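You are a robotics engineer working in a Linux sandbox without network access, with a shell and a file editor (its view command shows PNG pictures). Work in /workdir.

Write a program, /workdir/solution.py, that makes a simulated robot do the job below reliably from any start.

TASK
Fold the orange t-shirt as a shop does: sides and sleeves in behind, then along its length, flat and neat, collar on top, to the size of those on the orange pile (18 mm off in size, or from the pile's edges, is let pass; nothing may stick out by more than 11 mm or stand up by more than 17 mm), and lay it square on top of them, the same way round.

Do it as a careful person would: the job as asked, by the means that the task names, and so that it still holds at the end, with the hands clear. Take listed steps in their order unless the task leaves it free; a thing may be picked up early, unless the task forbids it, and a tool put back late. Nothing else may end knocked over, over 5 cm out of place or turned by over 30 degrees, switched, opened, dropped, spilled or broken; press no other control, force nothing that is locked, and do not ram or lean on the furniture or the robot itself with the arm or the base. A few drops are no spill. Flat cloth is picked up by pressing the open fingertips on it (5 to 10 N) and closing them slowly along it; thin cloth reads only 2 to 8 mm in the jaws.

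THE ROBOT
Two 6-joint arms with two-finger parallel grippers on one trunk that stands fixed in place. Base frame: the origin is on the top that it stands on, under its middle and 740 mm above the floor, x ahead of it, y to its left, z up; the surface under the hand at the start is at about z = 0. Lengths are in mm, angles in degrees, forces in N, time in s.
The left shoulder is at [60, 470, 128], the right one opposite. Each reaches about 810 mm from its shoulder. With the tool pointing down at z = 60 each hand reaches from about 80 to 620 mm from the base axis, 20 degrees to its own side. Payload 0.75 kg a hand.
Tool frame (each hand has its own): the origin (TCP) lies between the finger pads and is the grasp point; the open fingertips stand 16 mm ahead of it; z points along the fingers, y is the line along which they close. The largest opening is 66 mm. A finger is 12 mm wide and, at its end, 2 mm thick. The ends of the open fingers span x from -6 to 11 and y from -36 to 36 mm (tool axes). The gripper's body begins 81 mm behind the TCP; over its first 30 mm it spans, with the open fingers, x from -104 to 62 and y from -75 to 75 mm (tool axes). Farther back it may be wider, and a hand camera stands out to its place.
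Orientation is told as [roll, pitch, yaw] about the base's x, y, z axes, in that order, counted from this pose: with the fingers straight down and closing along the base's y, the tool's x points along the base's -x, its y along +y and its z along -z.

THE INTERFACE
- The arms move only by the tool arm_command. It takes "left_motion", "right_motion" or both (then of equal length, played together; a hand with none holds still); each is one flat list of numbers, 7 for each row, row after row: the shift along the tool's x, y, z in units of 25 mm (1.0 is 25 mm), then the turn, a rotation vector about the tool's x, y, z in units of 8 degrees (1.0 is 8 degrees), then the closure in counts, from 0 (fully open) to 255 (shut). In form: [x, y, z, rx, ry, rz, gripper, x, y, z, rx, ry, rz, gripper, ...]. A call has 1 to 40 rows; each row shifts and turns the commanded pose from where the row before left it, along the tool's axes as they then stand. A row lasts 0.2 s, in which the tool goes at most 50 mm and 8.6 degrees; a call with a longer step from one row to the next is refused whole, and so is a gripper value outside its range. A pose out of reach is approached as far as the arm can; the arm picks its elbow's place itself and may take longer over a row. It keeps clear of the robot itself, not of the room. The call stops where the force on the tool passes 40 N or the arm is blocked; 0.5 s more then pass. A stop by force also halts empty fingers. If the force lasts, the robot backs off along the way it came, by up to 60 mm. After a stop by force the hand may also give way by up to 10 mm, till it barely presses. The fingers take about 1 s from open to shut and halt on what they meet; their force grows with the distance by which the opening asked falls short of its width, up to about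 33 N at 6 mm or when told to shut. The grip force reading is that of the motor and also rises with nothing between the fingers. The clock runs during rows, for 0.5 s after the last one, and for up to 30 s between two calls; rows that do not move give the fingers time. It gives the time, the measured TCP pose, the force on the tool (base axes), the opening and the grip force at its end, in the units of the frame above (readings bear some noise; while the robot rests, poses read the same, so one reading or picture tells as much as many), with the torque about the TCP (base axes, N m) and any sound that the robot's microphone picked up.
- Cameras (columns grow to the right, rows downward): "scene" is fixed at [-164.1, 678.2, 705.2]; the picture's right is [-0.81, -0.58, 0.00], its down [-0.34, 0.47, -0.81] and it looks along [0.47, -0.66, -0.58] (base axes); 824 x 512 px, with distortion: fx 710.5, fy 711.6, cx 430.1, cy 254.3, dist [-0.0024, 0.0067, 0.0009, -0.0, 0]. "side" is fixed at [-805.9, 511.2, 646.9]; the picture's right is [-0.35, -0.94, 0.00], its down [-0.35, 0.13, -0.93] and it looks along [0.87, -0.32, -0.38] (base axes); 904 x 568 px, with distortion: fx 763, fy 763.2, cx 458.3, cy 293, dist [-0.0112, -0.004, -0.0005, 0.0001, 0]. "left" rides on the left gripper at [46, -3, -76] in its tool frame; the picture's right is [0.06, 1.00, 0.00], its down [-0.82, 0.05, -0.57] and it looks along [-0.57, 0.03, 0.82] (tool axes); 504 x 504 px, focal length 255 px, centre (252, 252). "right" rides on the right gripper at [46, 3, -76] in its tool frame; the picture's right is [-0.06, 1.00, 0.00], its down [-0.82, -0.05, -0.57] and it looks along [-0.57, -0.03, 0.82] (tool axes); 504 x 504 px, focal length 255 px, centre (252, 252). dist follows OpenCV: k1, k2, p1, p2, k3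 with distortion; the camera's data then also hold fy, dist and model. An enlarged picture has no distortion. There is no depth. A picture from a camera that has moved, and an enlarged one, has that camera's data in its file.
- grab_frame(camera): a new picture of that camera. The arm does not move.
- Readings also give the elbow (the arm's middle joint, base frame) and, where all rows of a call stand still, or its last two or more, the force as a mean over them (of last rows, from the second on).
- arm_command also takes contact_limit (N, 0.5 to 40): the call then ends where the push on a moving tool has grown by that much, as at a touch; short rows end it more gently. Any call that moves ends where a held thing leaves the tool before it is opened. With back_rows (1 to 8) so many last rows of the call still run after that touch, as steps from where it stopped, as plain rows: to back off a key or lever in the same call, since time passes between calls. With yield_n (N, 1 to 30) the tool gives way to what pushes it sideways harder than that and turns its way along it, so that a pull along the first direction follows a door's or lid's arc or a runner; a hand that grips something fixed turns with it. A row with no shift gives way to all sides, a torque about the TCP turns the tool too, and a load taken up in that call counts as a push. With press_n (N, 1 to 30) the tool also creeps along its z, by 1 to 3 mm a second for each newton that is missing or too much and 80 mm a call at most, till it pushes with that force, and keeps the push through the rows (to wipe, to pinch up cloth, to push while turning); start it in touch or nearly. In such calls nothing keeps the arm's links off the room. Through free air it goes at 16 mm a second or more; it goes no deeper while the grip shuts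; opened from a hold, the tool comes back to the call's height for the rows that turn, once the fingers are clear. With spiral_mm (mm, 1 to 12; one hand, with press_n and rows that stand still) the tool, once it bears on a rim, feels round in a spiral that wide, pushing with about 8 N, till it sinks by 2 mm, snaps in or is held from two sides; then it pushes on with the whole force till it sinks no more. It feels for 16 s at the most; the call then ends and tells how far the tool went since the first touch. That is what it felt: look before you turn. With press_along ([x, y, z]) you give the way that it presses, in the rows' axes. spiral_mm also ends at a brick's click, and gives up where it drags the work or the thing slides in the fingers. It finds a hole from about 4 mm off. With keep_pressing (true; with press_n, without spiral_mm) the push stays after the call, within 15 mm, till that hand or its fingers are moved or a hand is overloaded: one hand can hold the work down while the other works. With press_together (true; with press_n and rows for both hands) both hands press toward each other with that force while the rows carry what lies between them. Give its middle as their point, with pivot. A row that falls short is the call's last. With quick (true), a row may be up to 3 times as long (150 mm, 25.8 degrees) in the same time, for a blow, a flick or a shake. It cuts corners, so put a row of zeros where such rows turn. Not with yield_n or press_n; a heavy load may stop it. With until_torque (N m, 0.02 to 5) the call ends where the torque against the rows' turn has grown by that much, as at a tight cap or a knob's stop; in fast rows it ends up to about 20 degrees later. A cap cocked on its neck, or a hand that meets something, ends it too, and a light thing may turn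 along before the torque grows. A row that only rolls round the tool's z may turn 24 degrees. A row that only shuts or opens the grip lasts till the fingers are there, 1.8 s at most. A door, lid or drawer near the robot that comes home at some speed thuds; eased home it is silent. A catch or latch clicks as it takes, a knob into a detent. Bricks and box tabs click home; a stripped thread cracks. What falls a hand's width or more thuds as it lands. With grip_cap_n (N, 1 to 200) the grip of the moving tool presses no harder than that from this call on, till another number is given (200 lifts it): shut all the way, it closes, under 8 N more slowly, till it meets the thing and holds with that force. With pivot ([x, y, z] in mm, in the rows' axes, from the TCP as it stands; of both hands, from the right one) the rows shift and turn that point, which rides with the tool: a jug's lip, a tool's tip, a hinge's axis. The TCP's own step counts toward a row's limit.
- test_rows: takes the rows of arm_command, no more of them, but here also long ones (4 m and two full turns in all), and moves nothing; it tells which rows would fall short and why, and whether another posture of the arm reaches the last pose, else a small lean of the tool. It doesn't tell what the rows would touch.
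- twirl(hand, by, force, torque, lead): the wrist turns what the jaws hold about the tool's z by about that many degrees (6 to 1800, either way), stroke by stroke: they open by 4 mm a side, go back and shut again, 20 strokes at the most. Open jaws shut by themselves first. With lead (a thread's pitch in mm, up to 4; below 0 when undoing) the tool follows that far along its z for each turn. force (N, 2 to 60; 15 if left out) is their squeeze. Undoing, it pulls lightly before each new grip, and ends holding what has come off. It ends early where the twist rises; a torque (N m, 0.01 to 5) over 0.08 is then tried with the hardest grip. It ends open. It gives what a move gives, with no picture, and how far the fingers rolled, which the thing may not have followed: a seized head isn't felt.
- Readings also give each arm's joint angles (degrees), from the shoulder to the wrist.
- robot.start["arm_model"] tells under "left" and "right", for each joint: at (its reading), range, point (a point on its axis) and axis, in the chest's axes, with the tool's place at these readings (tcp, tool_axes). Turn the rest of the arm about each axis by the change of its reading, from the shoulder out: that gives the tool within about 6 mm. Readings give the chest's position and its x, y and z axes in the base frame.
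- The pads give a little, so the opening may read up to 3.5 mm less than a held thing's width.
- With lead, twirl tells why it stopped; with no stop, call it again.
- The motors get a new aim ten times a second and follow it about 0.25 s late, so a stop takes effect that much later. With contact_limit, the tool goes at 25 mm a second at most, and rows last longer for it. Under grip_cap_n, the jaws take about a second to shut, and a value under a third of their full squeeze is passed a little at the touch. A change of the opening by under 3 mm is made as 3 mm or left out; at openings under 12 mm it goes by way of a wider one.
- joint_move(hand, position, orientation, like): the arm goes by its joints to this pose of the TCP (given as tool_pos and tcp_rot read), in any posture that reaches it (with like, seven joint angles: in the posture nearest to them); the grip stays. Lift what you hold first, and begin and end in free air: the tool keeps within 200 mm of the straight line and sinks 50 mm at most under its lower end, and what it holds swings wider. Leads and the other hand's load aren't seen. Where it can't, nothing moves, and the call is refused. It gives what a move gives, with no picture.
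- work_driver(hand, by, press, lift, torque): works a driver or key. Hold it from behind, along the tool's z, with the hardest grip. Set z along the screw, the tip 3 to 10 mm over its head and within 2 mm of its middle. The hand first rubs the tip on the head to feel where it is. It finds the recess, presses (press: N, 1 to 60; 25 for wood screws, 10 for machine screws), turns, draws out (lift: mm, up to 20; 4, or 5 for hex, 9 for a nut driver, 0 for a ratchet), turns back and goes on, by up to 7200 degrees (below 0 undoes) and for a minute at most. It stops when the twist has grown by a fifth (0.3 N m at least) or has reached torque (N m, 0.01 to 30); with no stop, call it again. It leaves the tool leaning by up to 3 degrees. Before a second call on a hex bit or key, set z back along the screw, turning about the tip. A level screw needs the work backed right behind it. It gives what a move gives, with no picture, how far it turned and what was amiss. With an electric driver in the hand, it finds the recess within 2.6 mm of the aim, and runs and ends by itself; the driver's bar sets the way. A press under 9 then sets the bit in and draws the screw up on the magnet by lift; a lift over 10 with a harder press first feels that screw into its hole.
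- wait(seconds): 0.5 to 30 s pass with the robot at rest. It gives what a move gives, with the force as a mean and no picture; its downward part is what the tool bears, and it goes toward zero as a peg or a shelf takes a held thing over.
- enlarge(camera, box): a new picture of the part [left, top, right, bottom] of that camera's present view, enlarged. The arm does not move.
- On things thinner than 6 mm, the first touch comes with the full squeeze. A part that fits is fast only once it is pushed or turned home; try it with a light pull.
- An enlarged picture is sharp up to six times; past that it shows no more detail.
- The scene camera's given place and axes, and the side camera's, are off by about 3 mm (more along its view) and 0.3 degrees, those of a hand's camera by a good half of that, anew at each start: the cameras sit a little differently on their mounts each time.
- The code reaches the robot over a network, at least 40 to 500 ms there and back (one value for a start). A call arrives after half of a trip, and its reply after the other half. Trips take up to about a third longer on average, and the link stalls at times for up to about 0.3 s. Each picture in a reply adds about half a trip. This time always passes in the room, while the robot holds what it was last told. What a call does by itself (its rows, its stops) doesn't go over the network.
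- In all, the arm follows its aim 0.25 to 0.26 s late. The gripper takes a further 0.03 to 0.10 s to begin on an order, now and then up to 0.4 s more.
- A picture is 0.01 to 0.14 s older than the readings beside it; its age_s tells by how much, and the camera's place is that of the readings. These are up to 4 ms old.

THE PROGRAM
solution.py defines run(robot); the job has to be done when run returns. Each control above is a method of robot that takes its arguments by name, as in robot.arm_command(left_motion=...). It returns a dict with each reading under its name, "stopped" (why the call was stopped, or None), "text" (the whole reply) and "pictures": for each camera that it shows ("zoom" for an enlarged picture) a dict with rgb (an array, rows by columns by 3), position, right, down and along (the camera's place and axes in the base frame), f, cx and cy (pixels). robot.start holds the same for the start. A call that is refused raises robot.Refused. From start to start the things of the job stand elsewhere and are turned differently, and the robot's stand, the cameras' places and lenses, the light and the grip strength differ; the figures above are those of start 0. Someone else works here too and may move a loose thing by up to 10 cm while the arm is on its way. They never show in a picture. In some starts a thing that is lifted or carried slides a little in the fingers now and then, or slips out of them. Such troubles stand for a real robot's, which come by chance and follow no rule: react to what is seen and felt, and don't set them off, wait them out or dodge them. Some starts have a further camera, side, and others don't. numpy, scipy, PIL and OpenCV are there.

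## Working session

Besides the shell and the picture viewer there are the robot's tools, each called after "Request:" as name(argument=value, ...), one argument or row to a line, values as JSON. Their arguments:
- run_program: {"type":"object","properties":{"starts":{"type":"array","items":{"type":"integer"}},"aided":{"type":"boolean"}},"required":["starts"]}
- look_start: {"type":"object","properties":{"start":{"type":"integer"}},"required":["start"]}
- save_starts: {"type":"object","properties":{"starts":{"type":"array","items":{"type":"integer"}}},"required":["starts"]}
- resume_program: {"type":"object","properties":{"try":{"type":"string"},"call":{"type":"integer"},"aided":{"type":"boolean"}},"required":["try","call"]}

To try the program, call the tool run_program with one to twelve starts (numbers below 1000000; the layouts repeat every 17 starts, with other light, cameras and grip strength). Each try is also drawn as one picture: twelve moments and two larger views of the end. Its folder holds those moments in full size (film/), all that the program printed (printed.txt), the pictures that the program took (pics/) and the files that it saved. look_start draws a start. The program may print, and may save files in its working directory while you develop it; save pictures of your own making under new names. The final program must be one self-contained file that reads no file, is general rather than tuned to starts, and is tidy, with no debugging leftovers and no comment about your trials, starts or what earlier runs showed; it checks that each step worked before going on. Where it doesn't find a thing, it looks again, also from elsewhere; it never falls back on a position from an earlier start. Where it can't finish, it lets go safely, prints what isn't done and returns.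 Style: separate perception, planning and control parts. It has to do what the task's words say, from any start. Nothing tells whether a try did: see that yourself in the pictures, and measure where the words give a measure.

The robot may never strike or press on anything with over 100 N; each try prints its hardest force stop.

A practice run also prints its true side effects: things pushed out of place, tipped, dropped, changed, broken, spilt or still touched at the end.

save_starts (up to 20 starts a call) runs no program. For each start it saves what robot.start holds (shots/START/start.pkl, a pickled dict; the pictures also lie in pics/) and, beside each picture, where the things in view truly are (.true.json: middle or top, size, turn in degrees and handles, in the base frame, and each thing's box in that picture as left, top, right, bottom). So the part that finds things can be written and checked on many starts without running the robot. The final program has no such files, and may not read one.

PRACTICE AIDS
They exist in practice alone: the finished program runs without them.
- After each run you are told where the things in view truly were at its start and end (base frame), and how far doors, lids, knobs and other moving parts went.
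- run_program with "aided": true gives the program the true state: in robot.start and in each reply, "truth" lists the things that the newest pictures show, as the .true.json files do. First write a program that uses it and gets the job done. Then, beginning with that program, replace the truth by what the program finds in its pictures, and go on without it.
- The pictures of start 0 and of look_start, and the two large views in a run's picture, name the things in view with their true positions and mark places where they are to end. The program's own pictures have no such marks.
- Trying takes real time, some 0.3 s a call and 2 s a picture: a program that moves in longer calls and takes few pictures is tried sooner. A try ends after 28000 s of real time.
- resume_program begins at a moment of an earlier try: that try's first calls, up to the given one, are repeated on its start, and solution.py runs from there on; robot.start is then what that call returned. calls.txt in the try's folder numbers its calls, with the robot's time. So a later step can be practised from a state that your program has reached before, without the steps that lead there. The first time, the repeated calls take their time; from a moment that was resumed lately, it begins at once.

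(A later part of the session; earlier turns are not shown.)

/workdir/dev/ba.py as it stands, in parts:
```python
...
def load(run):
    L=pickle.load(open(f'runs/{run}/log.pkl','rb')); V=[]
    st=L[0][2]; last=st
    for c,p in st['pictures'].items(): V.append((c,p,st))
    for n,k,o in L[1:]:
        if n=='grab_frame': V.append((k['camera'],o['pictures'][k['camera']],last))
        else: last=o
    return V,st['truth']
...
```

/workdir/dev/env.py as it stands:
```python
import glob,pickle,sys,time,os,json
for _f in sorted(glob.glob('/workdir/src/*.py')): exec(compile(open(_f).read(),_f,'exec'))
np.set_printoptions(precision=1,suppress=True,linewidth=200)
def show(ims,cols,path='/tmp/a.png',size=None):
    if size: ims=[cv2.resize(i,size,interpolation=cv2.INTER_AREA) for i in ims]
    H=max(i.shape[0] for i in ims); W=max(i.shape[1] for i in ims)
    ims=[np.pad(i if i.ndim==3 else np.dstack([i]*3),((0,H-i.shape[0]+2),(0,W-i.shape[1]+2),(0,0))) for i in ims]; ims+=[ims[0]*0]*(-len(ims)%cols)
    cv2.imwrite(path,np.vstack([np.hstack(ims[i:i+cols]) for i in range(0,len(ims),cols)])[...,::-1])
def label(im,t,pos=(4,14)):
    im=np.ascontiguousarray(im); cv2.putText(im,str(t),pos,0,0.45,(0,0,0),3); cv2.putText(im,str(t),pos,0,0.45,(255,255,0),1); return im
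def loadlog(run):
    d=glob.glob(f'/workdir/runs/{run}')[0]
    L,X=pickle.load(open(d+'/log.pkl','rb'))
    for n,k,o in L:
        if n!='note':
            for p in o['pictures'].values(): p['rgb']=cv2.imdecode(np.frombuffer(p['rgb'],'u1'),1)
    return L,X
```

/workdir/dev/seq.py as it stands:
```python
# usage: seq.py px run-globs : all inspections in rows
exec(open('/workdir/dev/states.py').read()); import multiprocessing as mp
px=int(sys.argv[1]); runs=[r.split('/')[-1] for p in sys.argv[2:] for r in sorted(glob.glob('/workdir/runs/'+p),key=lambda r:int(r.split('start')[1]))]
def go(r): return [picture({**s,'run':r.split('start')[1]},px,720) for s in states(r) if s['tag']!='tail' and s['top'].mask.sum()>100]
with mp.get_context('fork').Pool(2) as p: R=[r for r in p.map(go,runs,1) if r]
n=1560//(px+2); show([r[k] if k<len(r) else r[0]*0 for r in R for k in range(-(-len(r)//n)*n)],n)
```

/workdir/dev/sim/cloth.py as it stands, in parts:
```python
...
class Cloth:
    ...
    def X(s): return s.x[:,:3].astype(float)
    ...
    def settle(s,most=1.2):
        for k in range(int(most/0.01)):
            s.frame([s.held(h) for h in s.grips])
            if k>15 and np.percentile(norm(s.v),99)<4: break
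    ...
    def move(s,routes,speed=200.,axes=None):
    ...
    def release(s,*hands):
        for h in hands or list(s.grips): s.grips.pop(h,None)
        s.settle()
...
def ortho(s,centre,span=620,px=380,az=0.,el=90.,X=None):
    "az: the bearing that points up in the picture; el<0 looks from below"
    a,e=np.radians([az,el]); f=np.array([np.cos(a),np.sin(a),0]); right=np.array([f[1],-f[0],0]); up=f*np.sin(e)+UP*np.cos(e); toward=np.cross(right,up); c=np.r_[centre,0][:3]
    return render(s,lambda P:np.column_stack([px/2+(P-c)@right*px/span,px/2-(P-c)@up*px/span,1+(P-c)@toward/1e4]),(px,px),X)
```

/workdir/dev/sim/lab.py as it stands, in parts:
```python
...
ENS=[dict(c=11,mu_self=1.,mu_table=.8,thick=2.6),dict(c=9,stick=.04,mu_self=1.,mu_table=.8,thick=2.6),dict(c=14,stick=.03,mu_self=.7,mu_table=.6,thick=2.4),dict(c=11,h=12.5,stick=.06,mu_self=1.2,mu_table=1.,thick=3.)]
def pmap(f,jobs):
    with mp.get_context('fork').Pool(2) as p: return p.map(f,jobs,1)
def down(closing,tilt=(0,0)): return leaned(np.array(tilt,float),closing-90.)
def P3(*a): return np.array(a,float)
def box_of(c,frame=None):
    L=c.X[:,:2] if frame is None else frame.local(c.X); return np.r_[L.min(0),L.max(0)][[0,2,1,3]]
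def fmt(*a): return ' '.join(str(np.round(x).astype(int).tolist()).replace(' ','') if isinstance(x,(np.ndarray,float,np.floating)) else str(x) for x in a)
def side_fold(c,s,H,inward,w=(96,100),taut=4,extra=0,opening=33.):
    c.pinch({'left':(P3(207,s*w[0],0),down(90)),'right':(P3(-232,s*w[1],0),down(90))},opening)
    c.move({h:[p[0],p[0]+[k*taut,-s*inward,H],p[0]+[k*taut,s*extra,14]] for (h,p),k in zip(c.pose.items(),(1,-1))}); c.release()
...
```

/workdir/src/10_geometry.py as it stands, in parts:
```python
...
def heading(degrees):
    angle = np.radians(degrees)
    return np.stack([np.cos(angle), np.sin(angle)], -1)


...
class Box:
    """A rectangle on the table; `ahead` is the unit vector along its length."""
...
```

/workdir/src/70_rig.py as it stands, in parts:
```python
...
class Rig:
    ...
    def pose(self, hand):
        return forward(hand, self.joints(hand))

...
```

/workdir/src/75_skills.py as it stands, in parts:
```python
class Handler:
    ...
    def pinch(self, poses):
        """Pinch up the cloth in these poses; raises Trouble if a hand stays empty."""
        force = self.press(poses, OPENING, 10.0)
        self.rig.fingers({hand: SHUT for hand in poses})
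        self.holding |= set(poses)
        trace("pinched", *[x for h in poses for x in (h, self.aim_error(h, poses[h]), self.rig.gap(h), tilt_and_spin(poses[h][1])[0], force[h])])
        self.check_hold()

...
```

View /tmp/a.png

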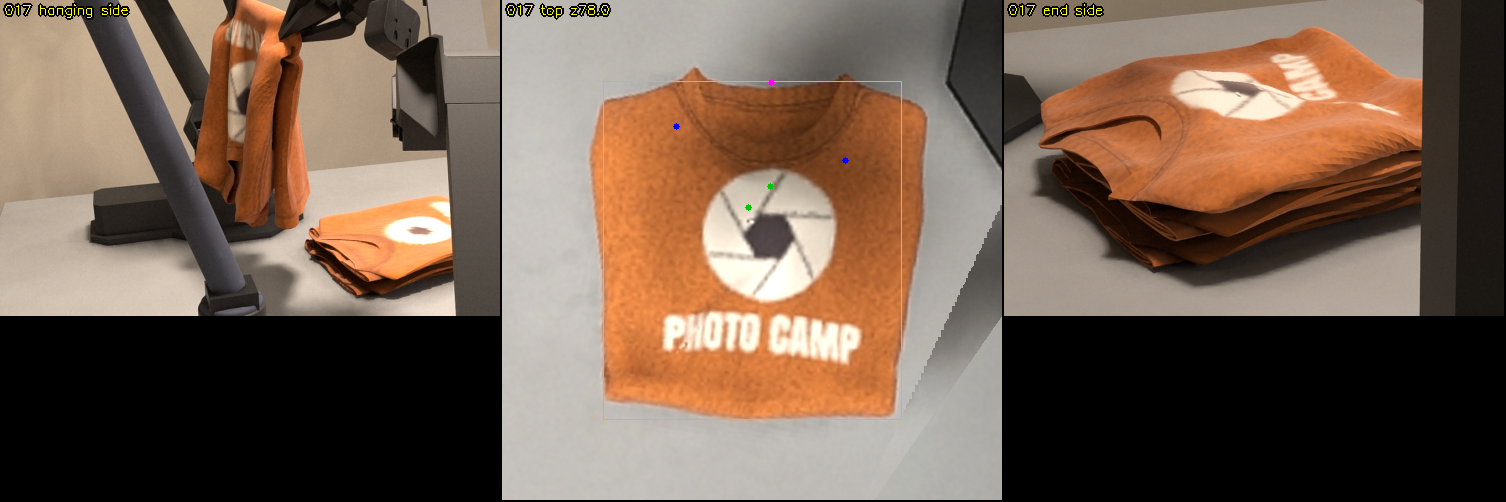

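```bash
cd /workdir; cat dev/sim/cloth.py dev/sim/lab.py | cut -c1-260
```

```text
import sys; sys.path.insert(0,'/workdir/dev/sim'); exec(open('/workdir/dev/env.py').read())
import kernels as K, copy
from scipy.spatial import Delaunay
f32=lambda a:np.ascontiguousarray(a,np.float32); i32=lambda a:np.ascontiguousarray(a,np.int32)
def v4(a): a=np.asarray(a,float); return f32(np.concatenate([a,np.zeros(a.shape[:-1]+(4-a.shape[-1],))],-1))
@cache
def mesh(h):
    poly=np.array([(-242,168),(34,168),(24,207),(116,265),(194,149),(242,56),(231,32),(227,10)],float); poly=np.vstack([poly*[1,-1],poly[::-1]])
    B=np.vstack([np.linspace(a,b,max(1,round(norm(b-a)/h))+1)[:-1] for a,b in zip(poly,np.roll(poly,-1,0))])
    inside=lambda P:np.array([cv2.pointPolygonTest(f32(poly),tuple(map(float,p)),True) for p in P])
    ij=np.mgrid[0:70,-40:41].reshape(2,-1).T; G=ij*[276/round(276/h),168/round(168/h)]+[-242,0]; k=inside(G)>0.55*h; G,ij=G[k],ij[k]
    P=np.vstack([G,B]); J=P.copy(); J[:len(G),0]+=0.02*(1-2*(ij[:,0]%2))*(ij[:,1]%2); J[:len(G),1]+=0.02*(1-2*(ij[:,1]%2))*(ij[:,0]%2)
    T=Delaunay(J).simplices; T=T[inside(P[T].mean(1))>0.5]
    cr=lambda a,b:a[...,0]*b[...,1]-a[...,1]*b[...,0]
    A=cr(P[T[:,1]]-P[T[:,0]],P[T[:,2]]-P[T[:,0]])/2; T[A<0]=T[A<0][:,::-1]; A=abs(A)
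    mass=np.bincount(T.ravel(),np.repeat(A/3,3)); opp={}
    for t,(a,b,c) in enumerate(T):
        for e in((a,b,c),(b,c,a),(c,a,b)): opp.setdefault(tuple(sorted(e[:2])),[]).append((e[2],A[t]))
    E=np.array(sorted(opp)); E=E[np.random.default_rng(0).permutation(len(E))]; H=[];HK=[]
    cot=lambda a,b:a@b/abs(cr(a,b))
    for (a,b),o in opp.items():
        if len(o)==2:
            c,d=o[0][0],o[1][0]; e0=P[b]-P[a]; c1,c2,c3,c4=cot(e0,P[c]-P[a]),cot(e0,P[d]-P[a]),cot(-e0,P[c]-P[b]),cot(-e0,P[d]-P[b])
            span=(o[0][1]+o[1][1])/norm(e0); H.append((a,b,c,d) if cr(e0,P[c]-P[a])>0 else (a,b,d,c)); HK.append((min(norm(e0)/span,2.5)*0.75,0,0,span))
    H,HK=np.array(H),np.array(HK)
    rim=np.array([len(opp[tuple(e)])==1 for e in E])
    return P,T,E,H,HK,mass,rim,len(G)
class Cloth:
    def __init__(s,h=10.5,c=11.,thick=2.2,mu_table=0.6,mu_self=0.6,mu_pile=0.8,drag=3.,shear=6.,stick=0.,hard=2.,dt=1/1400):
        s.__dict__.update(locals()); del s.__dict__['s']
        s.P,T,E,H,HK,mass,rim,s.inner=mesh(h); s.n=len(s.P); m0=np.median(mass); s.w0=f32(m0/mass); s.w=s.w0.copy()
        s.tri=i32(T); s.edge=i32(E); s.hinge=i32(H); s.hk=f32(HK*[9810*c**3/m0,1,1,1]); d=s.P[E[:,1]]-s.P[E[:,0]]
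        s.ek=f32(np.column_stack([norm(d),np.where((np.abs(d).min(1)>0.8*h)&~rim,shear,1e-6)]))
        s.rest=v4(s.P); s.rcen=v4(s.P[T].mean(1)); s.cen=s.rcen.copy(); s.x=v4(at_height(s.P,thick/2)); s.v=s.x*0; s.xp=s.x.copy(); s.acc=s.x*0
        s.head=np.full(262144,-1,np.int32); s.nxt=np.zeros(len(T),np.int32); s.cell=s.nxt.copy(); s.pairs=np.zeros((60000,2),np.int32); s.side=np.zeros(60000,np.float32)
        s.boxes=np.zeros((0,7,4),np.float32); s.pile=None; s.fixed=[]; s.grips={}; s.t=0; s.pose={}; s.film=None
    def place(s,frame,face_up=True):
        s.x[:,:3]=at_height(frame.point(s.P[:,0],s.P[:,1]*(1 if face_up else -1)),s.thick/2); s.v[:]=0; return s
    def copy(s): return copy.deepcopy(s)
    @property
    def X(s): return s.x[:,:3].astype(float)
    def solid(s,centre,axes,half,radius,mu,vel=(0,0,0)):
        return v4([centre,*np.asarray(axes).T,np.maximum(np.asarray(half,float)-radius,0),(radius+s.thick/2,mu,(norm(np.asarray(half,float))+5)**2),vel])
    def frame(s,targets=(),moving=(),T=0.01):
        "targets: (indices, places) to be reached after T"
        s.w[:]=s.w0
        for idx,P in targets: s.w[idx]=0; s.v[idx,:3]=(P-s.x[idx,:3])/T
        B=list(s.fixed)+list(moving)
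        if s.pile is not None: B.append(s.solid(at_height(s.pile.centre,10.),turn(2,bearing(s.pile.ahead)),(122,107.5,31),8.,s.mu_pile))
        B=f32(B) if B else None; steps=round(T/s.dt); dt=T/steps
        for k in range(steps):
            if k%7==0: s.m=K.broad(s.n,s.x,s.v,s.rest,len(s.tri),s.tri,s.cen,s.rcen,s.head,s.nxt,s.cell,s.pairs,s.side,len(s.side),s.thick,8*dt,s.h*1.12)
            if k%2==0: K.bend(s.n,s.x,s.v,s.acc,len(s.hinge),s.hinge,s.hk,2*dt,0.004,s.stick,s.hard)
            K.advance(s.n,s.x,s.v,s.xp,s.w,s.acc,dt,s.drag)
            K.stretch(s.x,s.w,len(s.edge),s.edge,s.ek)
            K.narrow(s.x,s.xp,s.w,s.tri,s.m,s.pairs,s.side,s.thick,s.mu_self)
            if B is not None: K.solids(s.n,s.x,s.xp,s.w,len(B),B,dt)
            K.finish(s.n,s.x,s.v,s.xp,s.w,dt,s.thick/2,s.mu_table)
        s.t+=T
        if s.film is not None and s.t>=s.film[0]: s.film[0]+=s.film[1]; s.film.append(s.X)
    def settle(s,most=1.2):
        for k in range(int(most/0.01)):
            s.frame([s.held(h) for h in s.grips])
            if k>15 and np.percentile(norm(s.v),99)<4: break
    # ---- pinches: tip = middle between the fingertips, axes = tool axes
    def grab(s,hand,tip,axes,opening):
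        u=unit(axes[:2,1]); d=s.X-tip; along=d[:,:2]@u; aside=d[:,:2]@left_of(u)
        idx=np.nonzero((abs(along)<opening/2+3)&(abs(aside)<8)&(s.x[:,2]<tip[2]+45)&(s.x[:,2]>tip[2]-14))[0]; layers=[]
        if len(idx):
            from scipy.sparse.csgraph import connected_components
            D=norm(s.P[idx][:,None]-s.P[idx]); lab=connected_components((D<1.6*s.h)&(norm(d[idx][:,None,:2]-d[idx][:,:2])>0.55*D))[1]
            layers=[idx[lab==k] for k in range(lab.max()+1)]; layers=sorted([l for l in layers if np.ptp(along[l])>0.3*opening],key=lambda l:s.x[l,2].mean())
        if not layers: return 0
        idx=np.concatenate(layers); lev=np.concatenate([[k]*len(l) for k,l in enumerate(layers)])
        up=UP@axes; side=at_height(left_of(u),0.)@axes
        s.grips[hand]=dict(idx=idx,lev=lev,along=along[idx],aside=aside[idx],first=d[idx]@axes,opening=opening,gap=opening,up=up,side=side,n=len(layers),base=min(s.x[idx,2].min()-tip[2],3.))
        s.pose[hand]=tip,axes; return len(layers)
    def held(s,hand):
        g=s.grips[hand]; tip,axes=s.pose[hand]; R=g['opening']/2; half=np.maximum(g['gap']/2,s.thick*(0.5+g['lev']*0.8)); a=np.clip(g['along']/R,-1,1)
        y=a*half*(1+0.6*(1-abs(a))*(1-half/R))+(g['along']-a*R); z=(1-abs(a))*np.sqrt(np.maximum(R*R-half**2,0))+g['lev']*s.thick*0.8+g['base']
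        P=y[:,None]*[0,1,0]+z[:,None]*g['up']+g['aside'][:,None]*g['side']; k=min(1,(1-g['gap']/g['opening'])*2.5)
        return g['idx'],tip+(g['first']*(1-k)+P*k)@axes.T
    def pinch(s,poses,opening=33.):
        got={h:s.grab(h,*p,opening) for h,p in poses.items()}
        for k in range(40):
            for h in poses:
                if h in s.grips: s.grips[h]['gap']=opening*(1-(k+1)/40)
            s.frame([s.held(h) for h in s.grips])
        return got
    def move(s,routes,speed=200.,axes=None):
        "routes: fingertip polylines of equal count; axes: optional tool axes at their points"
        R={h:np.asarray(r,float) for h,r in routes.items() if h in s.grips}
        if not R: return
        run=np.r_[0,np.cumsum(np.max([norm(np.diff(r,axis=0)) for r in R.values()],0)+1e-3)]; n=max(int(run[-1]/speed/0.01),20)
        ix=ndimage.uniform_filter1d(np.r_[[0]*12,np.linspace(0,run[-1],n),[run[-1]]*12],25,mode='nearest'); ix=np.interp(ix,run,np.arange(len(run)))
        paths={h:Path(r,np.broadcast_to(axes[h] if axes else s.pose[h][1],(len(r),3,3))).at(ix) for h,r in R.items()}
        for p in paths.values(): p.tcp=ndimage.uniform_filter1d(np.vstack([[p.tcp[0]]*8,p.tcp,[p.tcp[-1]]*8]),15,axis=0,mode='nearest')[8:-8]
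        for k in range(len(ix)):
            for h,p in paths.items(): s.pose[h]=p.tcp[k],p.axes[k]
            s.frame([s.held(h) for h in s.grips])
    def release(s,*hands):
        for h in hands or list(s.grips): s.grips.pop(h,None)
        s.settle()
# ---------- pictures
TEX=np.zeros((600,600,3),np.uint8); TEX[:]=(205,105,45); BACK=TEX.copy(); BACK[:]=(190,92,40)
cv2.circle(TEX,(300,185),47,(225,220,205),-1); cv2.circle(TEX,(300,185),13,(70,65,70),-1)
_t=np.zeros((30,215),np.uint8); cv2.putText(_t,'PHOTO CAMP',(2,26),0,1.08,255,5); TEX[252:278,225:375][cv2.resize(_t,(150,26))>110]=(225,220,205)
def draw_mesh(P,attr,tri,buf):
    K.raster(len(tri),tri,v4(P),v4(attr),buf[0].shape[1],buf[0].shape[0],*buf)
def render(s,project,size,X=None,mark=True,ground=(150,150,150)):
    X=s.X if X is None else X; W,H=size; buf=np.zeros((H,W),np.float32),np.zeros((H,W,4),np.float32),np.full((H,W),-1,np.int32)
    n=np.cross(X[s.tri[:,1]]-X[s.tri[:,0]],X[s.tri[:,2]]-X[s.tri[:,0]]); vn=unit(np.column_stack([np.bincount(s.tri.ravel(),np.repeat(n[:,k],3)) for k in range(3)]))
    im=np.zeros((H,W,3),np.uint8); im[:]=ground
    def paint(front,back):
        k=buf[2]>=0; a=buf[1][k]; r,c=np.clip(300-a[:,0],0,599).astype(int),np.clip(300-a[:,1],0,599).astype(int)
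        im[k]=np.where((buf[2][k]%2==1)[:,None],front[r,c],back[r,c])*a[:,2:3]; buf[2][:]=-1
    if s.pile is not None:
        loc=np.array([(1,1),(-1,1),(-1,-1),(1,-1)])*[120.,106.]; Q=s.pile.point(*loc.T)
        draw_mesh(project(at_height(Q,40.)),at_height(loc+[121,0],0.85),i32([(0,1,2),(0,2,3)]),buf)
        draw_mesh(project(np.vstack([at_height(Q,40.),at_height(Q,0.)])),np.tile([-200,0,0.6],(8,1)),i32([t for k in range(4) for t in((k,(k+1)%4,k+4),((k+1)%4,(k+1)%4+4,k+4))]),buf); paint(TEX,TEX)
    draw_mesh(project(X),np.column_stack([s.P,0.45+0.55*abs(vn@unit([0.35,0.3,0.9]))]),s.tri,buf)
    if mark:
        k=buf[2]>=0; rimd=RIM[np.clip(300-buf[1][...,0],0,599).astype(int),np.clip(300-buf[1][...,1],0,599).astype(int)]; buf[1][k&rimd,2]*=0.45
    paint(TEX,BACK if not mark else BACK[...,::-1]); return im
RIM=cv2.polylines(np.zeros((600,600),np.uint8),[np.round(300-PATTERN_POLYGON[:,::-1]).astype(np.int32)],True,1,5)>0
def ortho(s,centre,span=620,px=380,az=0.,el=90.,X=None):
    "az: the bearing that points up in the picture; el<0 looks from below"
    a,e=np.radians([az,el]); f=np.array([np.cos(a),np.sin(a),0]); right=np.array([f[1],-f[0],0]); up=f*np.sin(e)+UP*np.cos(e); toward=np.cross(right,up); c=np.r_[centre,0][:3]
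    return render(s,lambda P:np.column_stack([px/2+(P-c)@right*px/span,px/2-(P-c)@up*px/span,1+(P-c)@toward/1e4]),(px,px),X)
exec(open('/workdir/dev/sim/cloth.py').read())
import multiprocessing as mp
ENS=[dict(c=11,mu_self=1.,mu_table=.8,thick=2.6),dict(c=9,stick=.04,mu_self=1.,mu_table=.8,thick=2.6),dict(c=14,stick=.03,mu_self=.7,mu_table=.6,thick=2.4),dict(c=11,h=12.5,stick=.06,mu_self=1.2,mu_table=1.,thick=3.)]
def pmap(f,jobs):
    with mp.get_context('fork').Pool(2) as p: return p.map(f,jobs,1)
def down(closing,tilt=(0,0)): return leaned(np.array(tilt,float),closing-90.)
def P3(*a): return np.array(a,float)
def box_of(c,frame=None):
    L=c.X[:,:2] if frame is None else frame.local(c.X); return np.r_[L.min(0),L.max(0)][[0,2,1,3]]
def fmt(*a): return ' '.join(str(np.round(x).astype(int).tolist()).replace(' ','') if isinstance(x,(np.ndarray,float,np.floating)) else str(x) for x in a)
def side_fold(c,s,H,inward,w=(96,100),taut=4,extra=0,opening=33.):
    c.pinch({'left':(P3(207,s*w[0],0),down(90)),'right':(P3(-232,s*w[1],0),down(90))},opening)
    c.move({h:[p[0],p[0]+[k*taut,-s*inward,H],p[0]+[k*taut,s*extra,14]] for (h,p),k in zip(c.pose.items(),(1,-1))}); c.release()
def strip(k):
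    f=f'/tmp/strip{k}.pkl'
    if not os.path.exists(f):
        c=Cloth(**ENS[k]); side_fold(c,1,390,400); side_fold(c,-1,165,160); pickle.dump(c,open(f,'wb'))
    return pickle.load(open(f,'rb'))
```

```bash
cd /workdir; cat > /tmp/l.py <<'E'
exec(open('/workdir/dev/sim/lab.py').read())
def widths(c):
    out=[]
    for a in(-235,-120,-10,90,160,190):
        m=(abs(c.P[:,0]-a)<8)&(abs(c.P[:,1])<170); out.append(np.ptp(c.X[m,1]))
    return np.array(out)
def tapered(k,w):
    f=f'/tmp/tap{k}_{w[0]}_{w[1]}.pkl'
    if not os.path.exists(f):
        c=Cloth(**ENS[k]); side_fold(c,1,390,400,w); side_fold(c,-1,165,160,w); pickle.dump(c,open(f,'wb'))
    return pickle.load(open(f,'rb'))
def go(job):
    k,w,inset=job; c=tapered(k,w); before=widths(c); y=c.X[abs(c.P[:,0]+8)<8,1]; mid=(y.max()+y.min())/2; g=np.ptp(y)/2-inset
    m=(abs(c.P[:,0]+8)<6)&(abs(c.P[:,1])<30); x=c.X[m,0].mean()
    got=c.pinch({'left':(P3(x,mid+g,0),down(0)),'right':(P3(x,mid-g,0),down(0))},66.)
    c.move({h:[p[0],p[0]+[190,s*2,247],p[0]+[190,s*2,320]] for (h,p),s in zip(c.pose.items(),(1,-1))},180.); c.settle(); hang=widths(c)
    c.pile=Box(np.array([x+190-287+92,mid]),heading(0.),244.,215.)
    c.move({h:[p[0],p[0]+[-287,0,63-320]] for h,p in c.pose.items()},180.); c.release()
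    print(job,'strip',fmt(before),'hang',fmt(hang),'end',fmt(widths(c)),'box',fmt(box_of(c,c.pile),c.X[:,2].max()),flush=True)
    return label(ortho(c,c.pile.centre,330,250),fmt(*job))
W=[(96,100),(84,96),(84,88)]
pmap(lambda a:0,[]) if 0 else 0
def pre(a): tapered(*a); return 0
pmap(pre,[(k,w) for k in(0,2) for w in W])
show(pmap(go,[(k,w,i) for k in(0,2) for w in W for i in(28,42)]),6)
E
time OMP_NUM_THREADS=1 python3 /tmp/l.py
```

```text
(0, (96, 100), 28) strip [221,205,202,208,208,208] hang [209,204,205,202,211,215] end [221,211,192,203,224,227] box [-127,124,-116,113] 77
(0, (96, 100), 42) strip [221,205,202,208,208,208] hang [191,187,182,199,200,202] end [204,200,191,209,209,204] box [-131,122,-107,106] 75
(0, (84, 96), 28) strip [201,191,178,180,186,187] hang [190,185,180,181,190,194] end [204,186,171,182,179,178] box [-119,125,-114,93] 83
(0, (84, 96), 42) strip [201,191,178,180,186,187] hang [162,153,148,166,167,167] end [169,197,163,184,181,179] box [-128,123,-96,102] 89
(0, (84, 88), 28) strip [189,182,171,176,183,184] hang [186,179,170,175,177,181] end [192,190,160,179,186,199] box [-128,121,-106,107] 84
(0, (84, 88), 42) strip [189,182,171,176,183,184] hang [142,165,160,162,162,163] end [158,170,154,178,170,175] box [-131,113,-97,89] 84
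(2, (96, 100), 28) strip [215,206,200,203,206,206] hang [208,205,208,207,216,219] end [216,211,198,212,220,226] box [-130,126,-126,105] 75
(2, (96, 100), 42) strip [215,206,200,203,206,206] hang [196,201,206,202,203,205] end [229,210,200,213,226,228] box [-114,127,-116,117] 93
(2, (84, 96), 42) strip [204,189,181,181,182,182] hang [188,184,189,182,181,181] end [199,189,171,187,195,198] box [-137,119,-107,100] 74
(2, (84, 96), 28) strip [204,189,181,181,182,182] hang [182,182,181,186,193,196] end [179,194,182,196,204,208] box [-129,125,-100,108] 72
(2, (84, 88), 42) strip [186,182,174,176,178,178] hang [174,173,171,177,179,180] end [204,191,166,188,195,195] box [-132,118,-108,102] 82
(2, (84, 88), 28) strip [186,182,174,176,178,178] hang [189,184,177,179,186,188] end [197,189,174,187,202,207] box [-123,124,-97,110] 83
real	0m38.514s
user	1m15.779s
sys	0m0.138s
```

```bash
cd /workdir; python3 dev/seq.py 170 014_start0 014_start1 014_start3 014_start4 014_start8 014_start9; for s in 0 1 3 4 8 9; do echo "== $s"; grep -E "STOP|^# (span|shake|seen|options|lay [hs]|trouble|gave)" runs/014_start$s/trace.txt | sed -E 's/^# //; s/(lay [a-z]+ [a-z]+).*\] (\[.*)/\1 \2/; s/^([0-9]+) arm_command rows=([0-9]+) t=([0-9.]+).*STOP(.{0,70}).*/[\1 r\2 t\3 STOP\4]/' | tr '\n' ';' | cut -c1-1500; echo; done
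```

```text
== 0
seen   None  ;options [];span 418.8;span 500.4;shake 500.4 [498.0, 112.0] 7.5 4.1;seen collar  None  ;options [(999, False, 'l'), (49, False, 'r'), (46, False, 'l'), (999, False, 'r')];lay sleeve left [450.0, 80.0] 7.5;seen  hem 346.2 up ;options [(19, True, 'l'), (64, True, 'r')];lay hem left [354.0, 128.0] -22.5;trouble the arms were stopped on their way;seen collar hem 345.5 up flat;trouble the arms were stopped on their way;seen   None  ;options [];span 312.9;span 433.2;span 347.8;shake 487.6 [498.0, 112.0] 7.5 5.4;gave up the shirt could not be spread and folded;

== 1
seen   None  ;options [];[22 r5 t34.7 STOP stopped in row 3 (left hand): the held thing left the tool; the comma];span 336.8;span 398.1;span 406.0;shake 485.4 [450.0, -128.0] -30.0 26.8;seen collar  None up ;options [(61, False, 'l'), (49, False, 'r'), (56, False, 'l'), (58, False, 'r')];lay sleeve right [210.0, -32.0] 172.5;seen   None  ;options [];span 425.1;span 477.6;shake 477.6 [466.0, -112.0] -30.0 18.7;seen collar  None up ;options [(999, False, 'l'), (46, False, 'r'), (52, False, 'l'), (999, False, 'r')];lay sleeve right [210.0, -32.0] 172.5;seen  hem 337.1 up ;options [(999, True, 'l'), (23, True, 'r')];lay hem right [290.0, -16.0] 150.0;gave up the shirt could not be spread and folded;

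== 3
seen   None  ;options [];trouble the arms were stopped on their way;seen   None  ;options [];span 430.1;span 441.8;span 435.5;shake 467.3 [130.0, 48.0] 180.0 10.6;seen collar  None  ;options [(52, False, 'l'), (999, False, 'r'), (999, False, 'l'), (46, False, 'r')];lay sleeve right [226.0, 48.0] 180.0;seen   None  ;options [];[107 r5 t228.1 STOP stopped in row 3 (right hand): the held thing left the tool; the comm];span 472.0;span 487.3;shake 487.3 [130.0, 48.0] 180.0 9.8;seen collar  None  ;options [(53, False, 'l'), (76, False, 'r'), (78, False, 'l'), (47, False, 'r')];lay sleeve right [226.0, 48.0] 180.0;seen  hem 345.7 up ;options [(86, True, 'l'), (21, True, 'r')];lay hem right [306.0, 80.0] 157.5;gave up the shirt could not be spread and folded;

== 4
seen   None  ;options [];[23 r5 t35.3 STOP stopped in row 3 (left hand): the held thing left the tool; the comma];span 331.2;span 447.7;span 436.4;[61 r5 t133.6 STOP stopped in row 3 (left hand): the held thing left the tool; the comma];shake 428.7 [482.0, 16.0] 0.0 13.3;seen   None  ;options [];span 433.7;span 400.1;span 465.4;shake 419.3 [482.0, 16.0] 0.0 14.1;[113 r24 t265.1 STOP stopped in row 4 (left hand): the held thing left the tool; the comma];trouble the left hand holds no cloth;seen   None  ;options [];span 348.8;[140 r5 t329.1 STOP stopped in row 1 (right hand): the arm was blocked (arm near the robo];span 423.0;span 498.3;shake 498.3 [498.0, -32.0] -22.5 18.4;gave up the shirt could not be spread and folded;

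== 8
seen   None  ;options [];span 407.3;span 491.3;shake 491.3 [482.0, -112.0] -7.5 5.4;seen  hem 332.9  ;options [(26, True, 'l'), (23, True, 'r')];lay hem right [274.0, -16.0] -157.5;seen  hem 346.4  ;options [(17, True, 'l'), (66, True, 'r')];lay hem left [306.0, -80.0] -7.5;[69 r5 t141.3 STOP stopped in row 2 (left hand): the held thing left the tool; the comma];seen   None  ;options [];span 442.0;span 445.6;span 381.1;shake 442.4 [482.0, -112.0] -7.5 6.0;seen   None  ;options [];span 366.7;span 484.8;shake 484.8 [482.0, -112.0] -7.5 4.8;gave up the shirt could not be spread and folded;

== 9
seen   None  ;options [];span 402.1;span 496.0;shake 496.0 [482.0, -96.0] -7.5 4.9;seen collar  None  ;options [(73, False, 'l'), (49, False, 'r'), (46, False, 'l'), (71, False, 'r')];lay sleeve left [450.0, 0.0] 0.0;seen  hem 325.7 up ;options [(18, True, 'l'), (73, True, 'r')];lay hem left [354.0, -96.0] 22.5;seen  hem 321.8 up ;options [(999, True, 'l'), (999, True, 'r')];span 388.2;span 443.0;span 432.1;shake 380.0 [482.0, 0.0] 0.0 9.9;seen collar  None  ;options [(999, False, 'l'), (48, False, 'r'), (46, False, 'l'), (999, False, 'r')];lay sleeve left [450.0, 0.0] 0.0;seen  hem 332.3 up ;options [(18, True, 'l'), (67, True, 'r')];lay hem left [354.0, -96.0] 22.5;gave up the shirt could not be spread and folded;
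```

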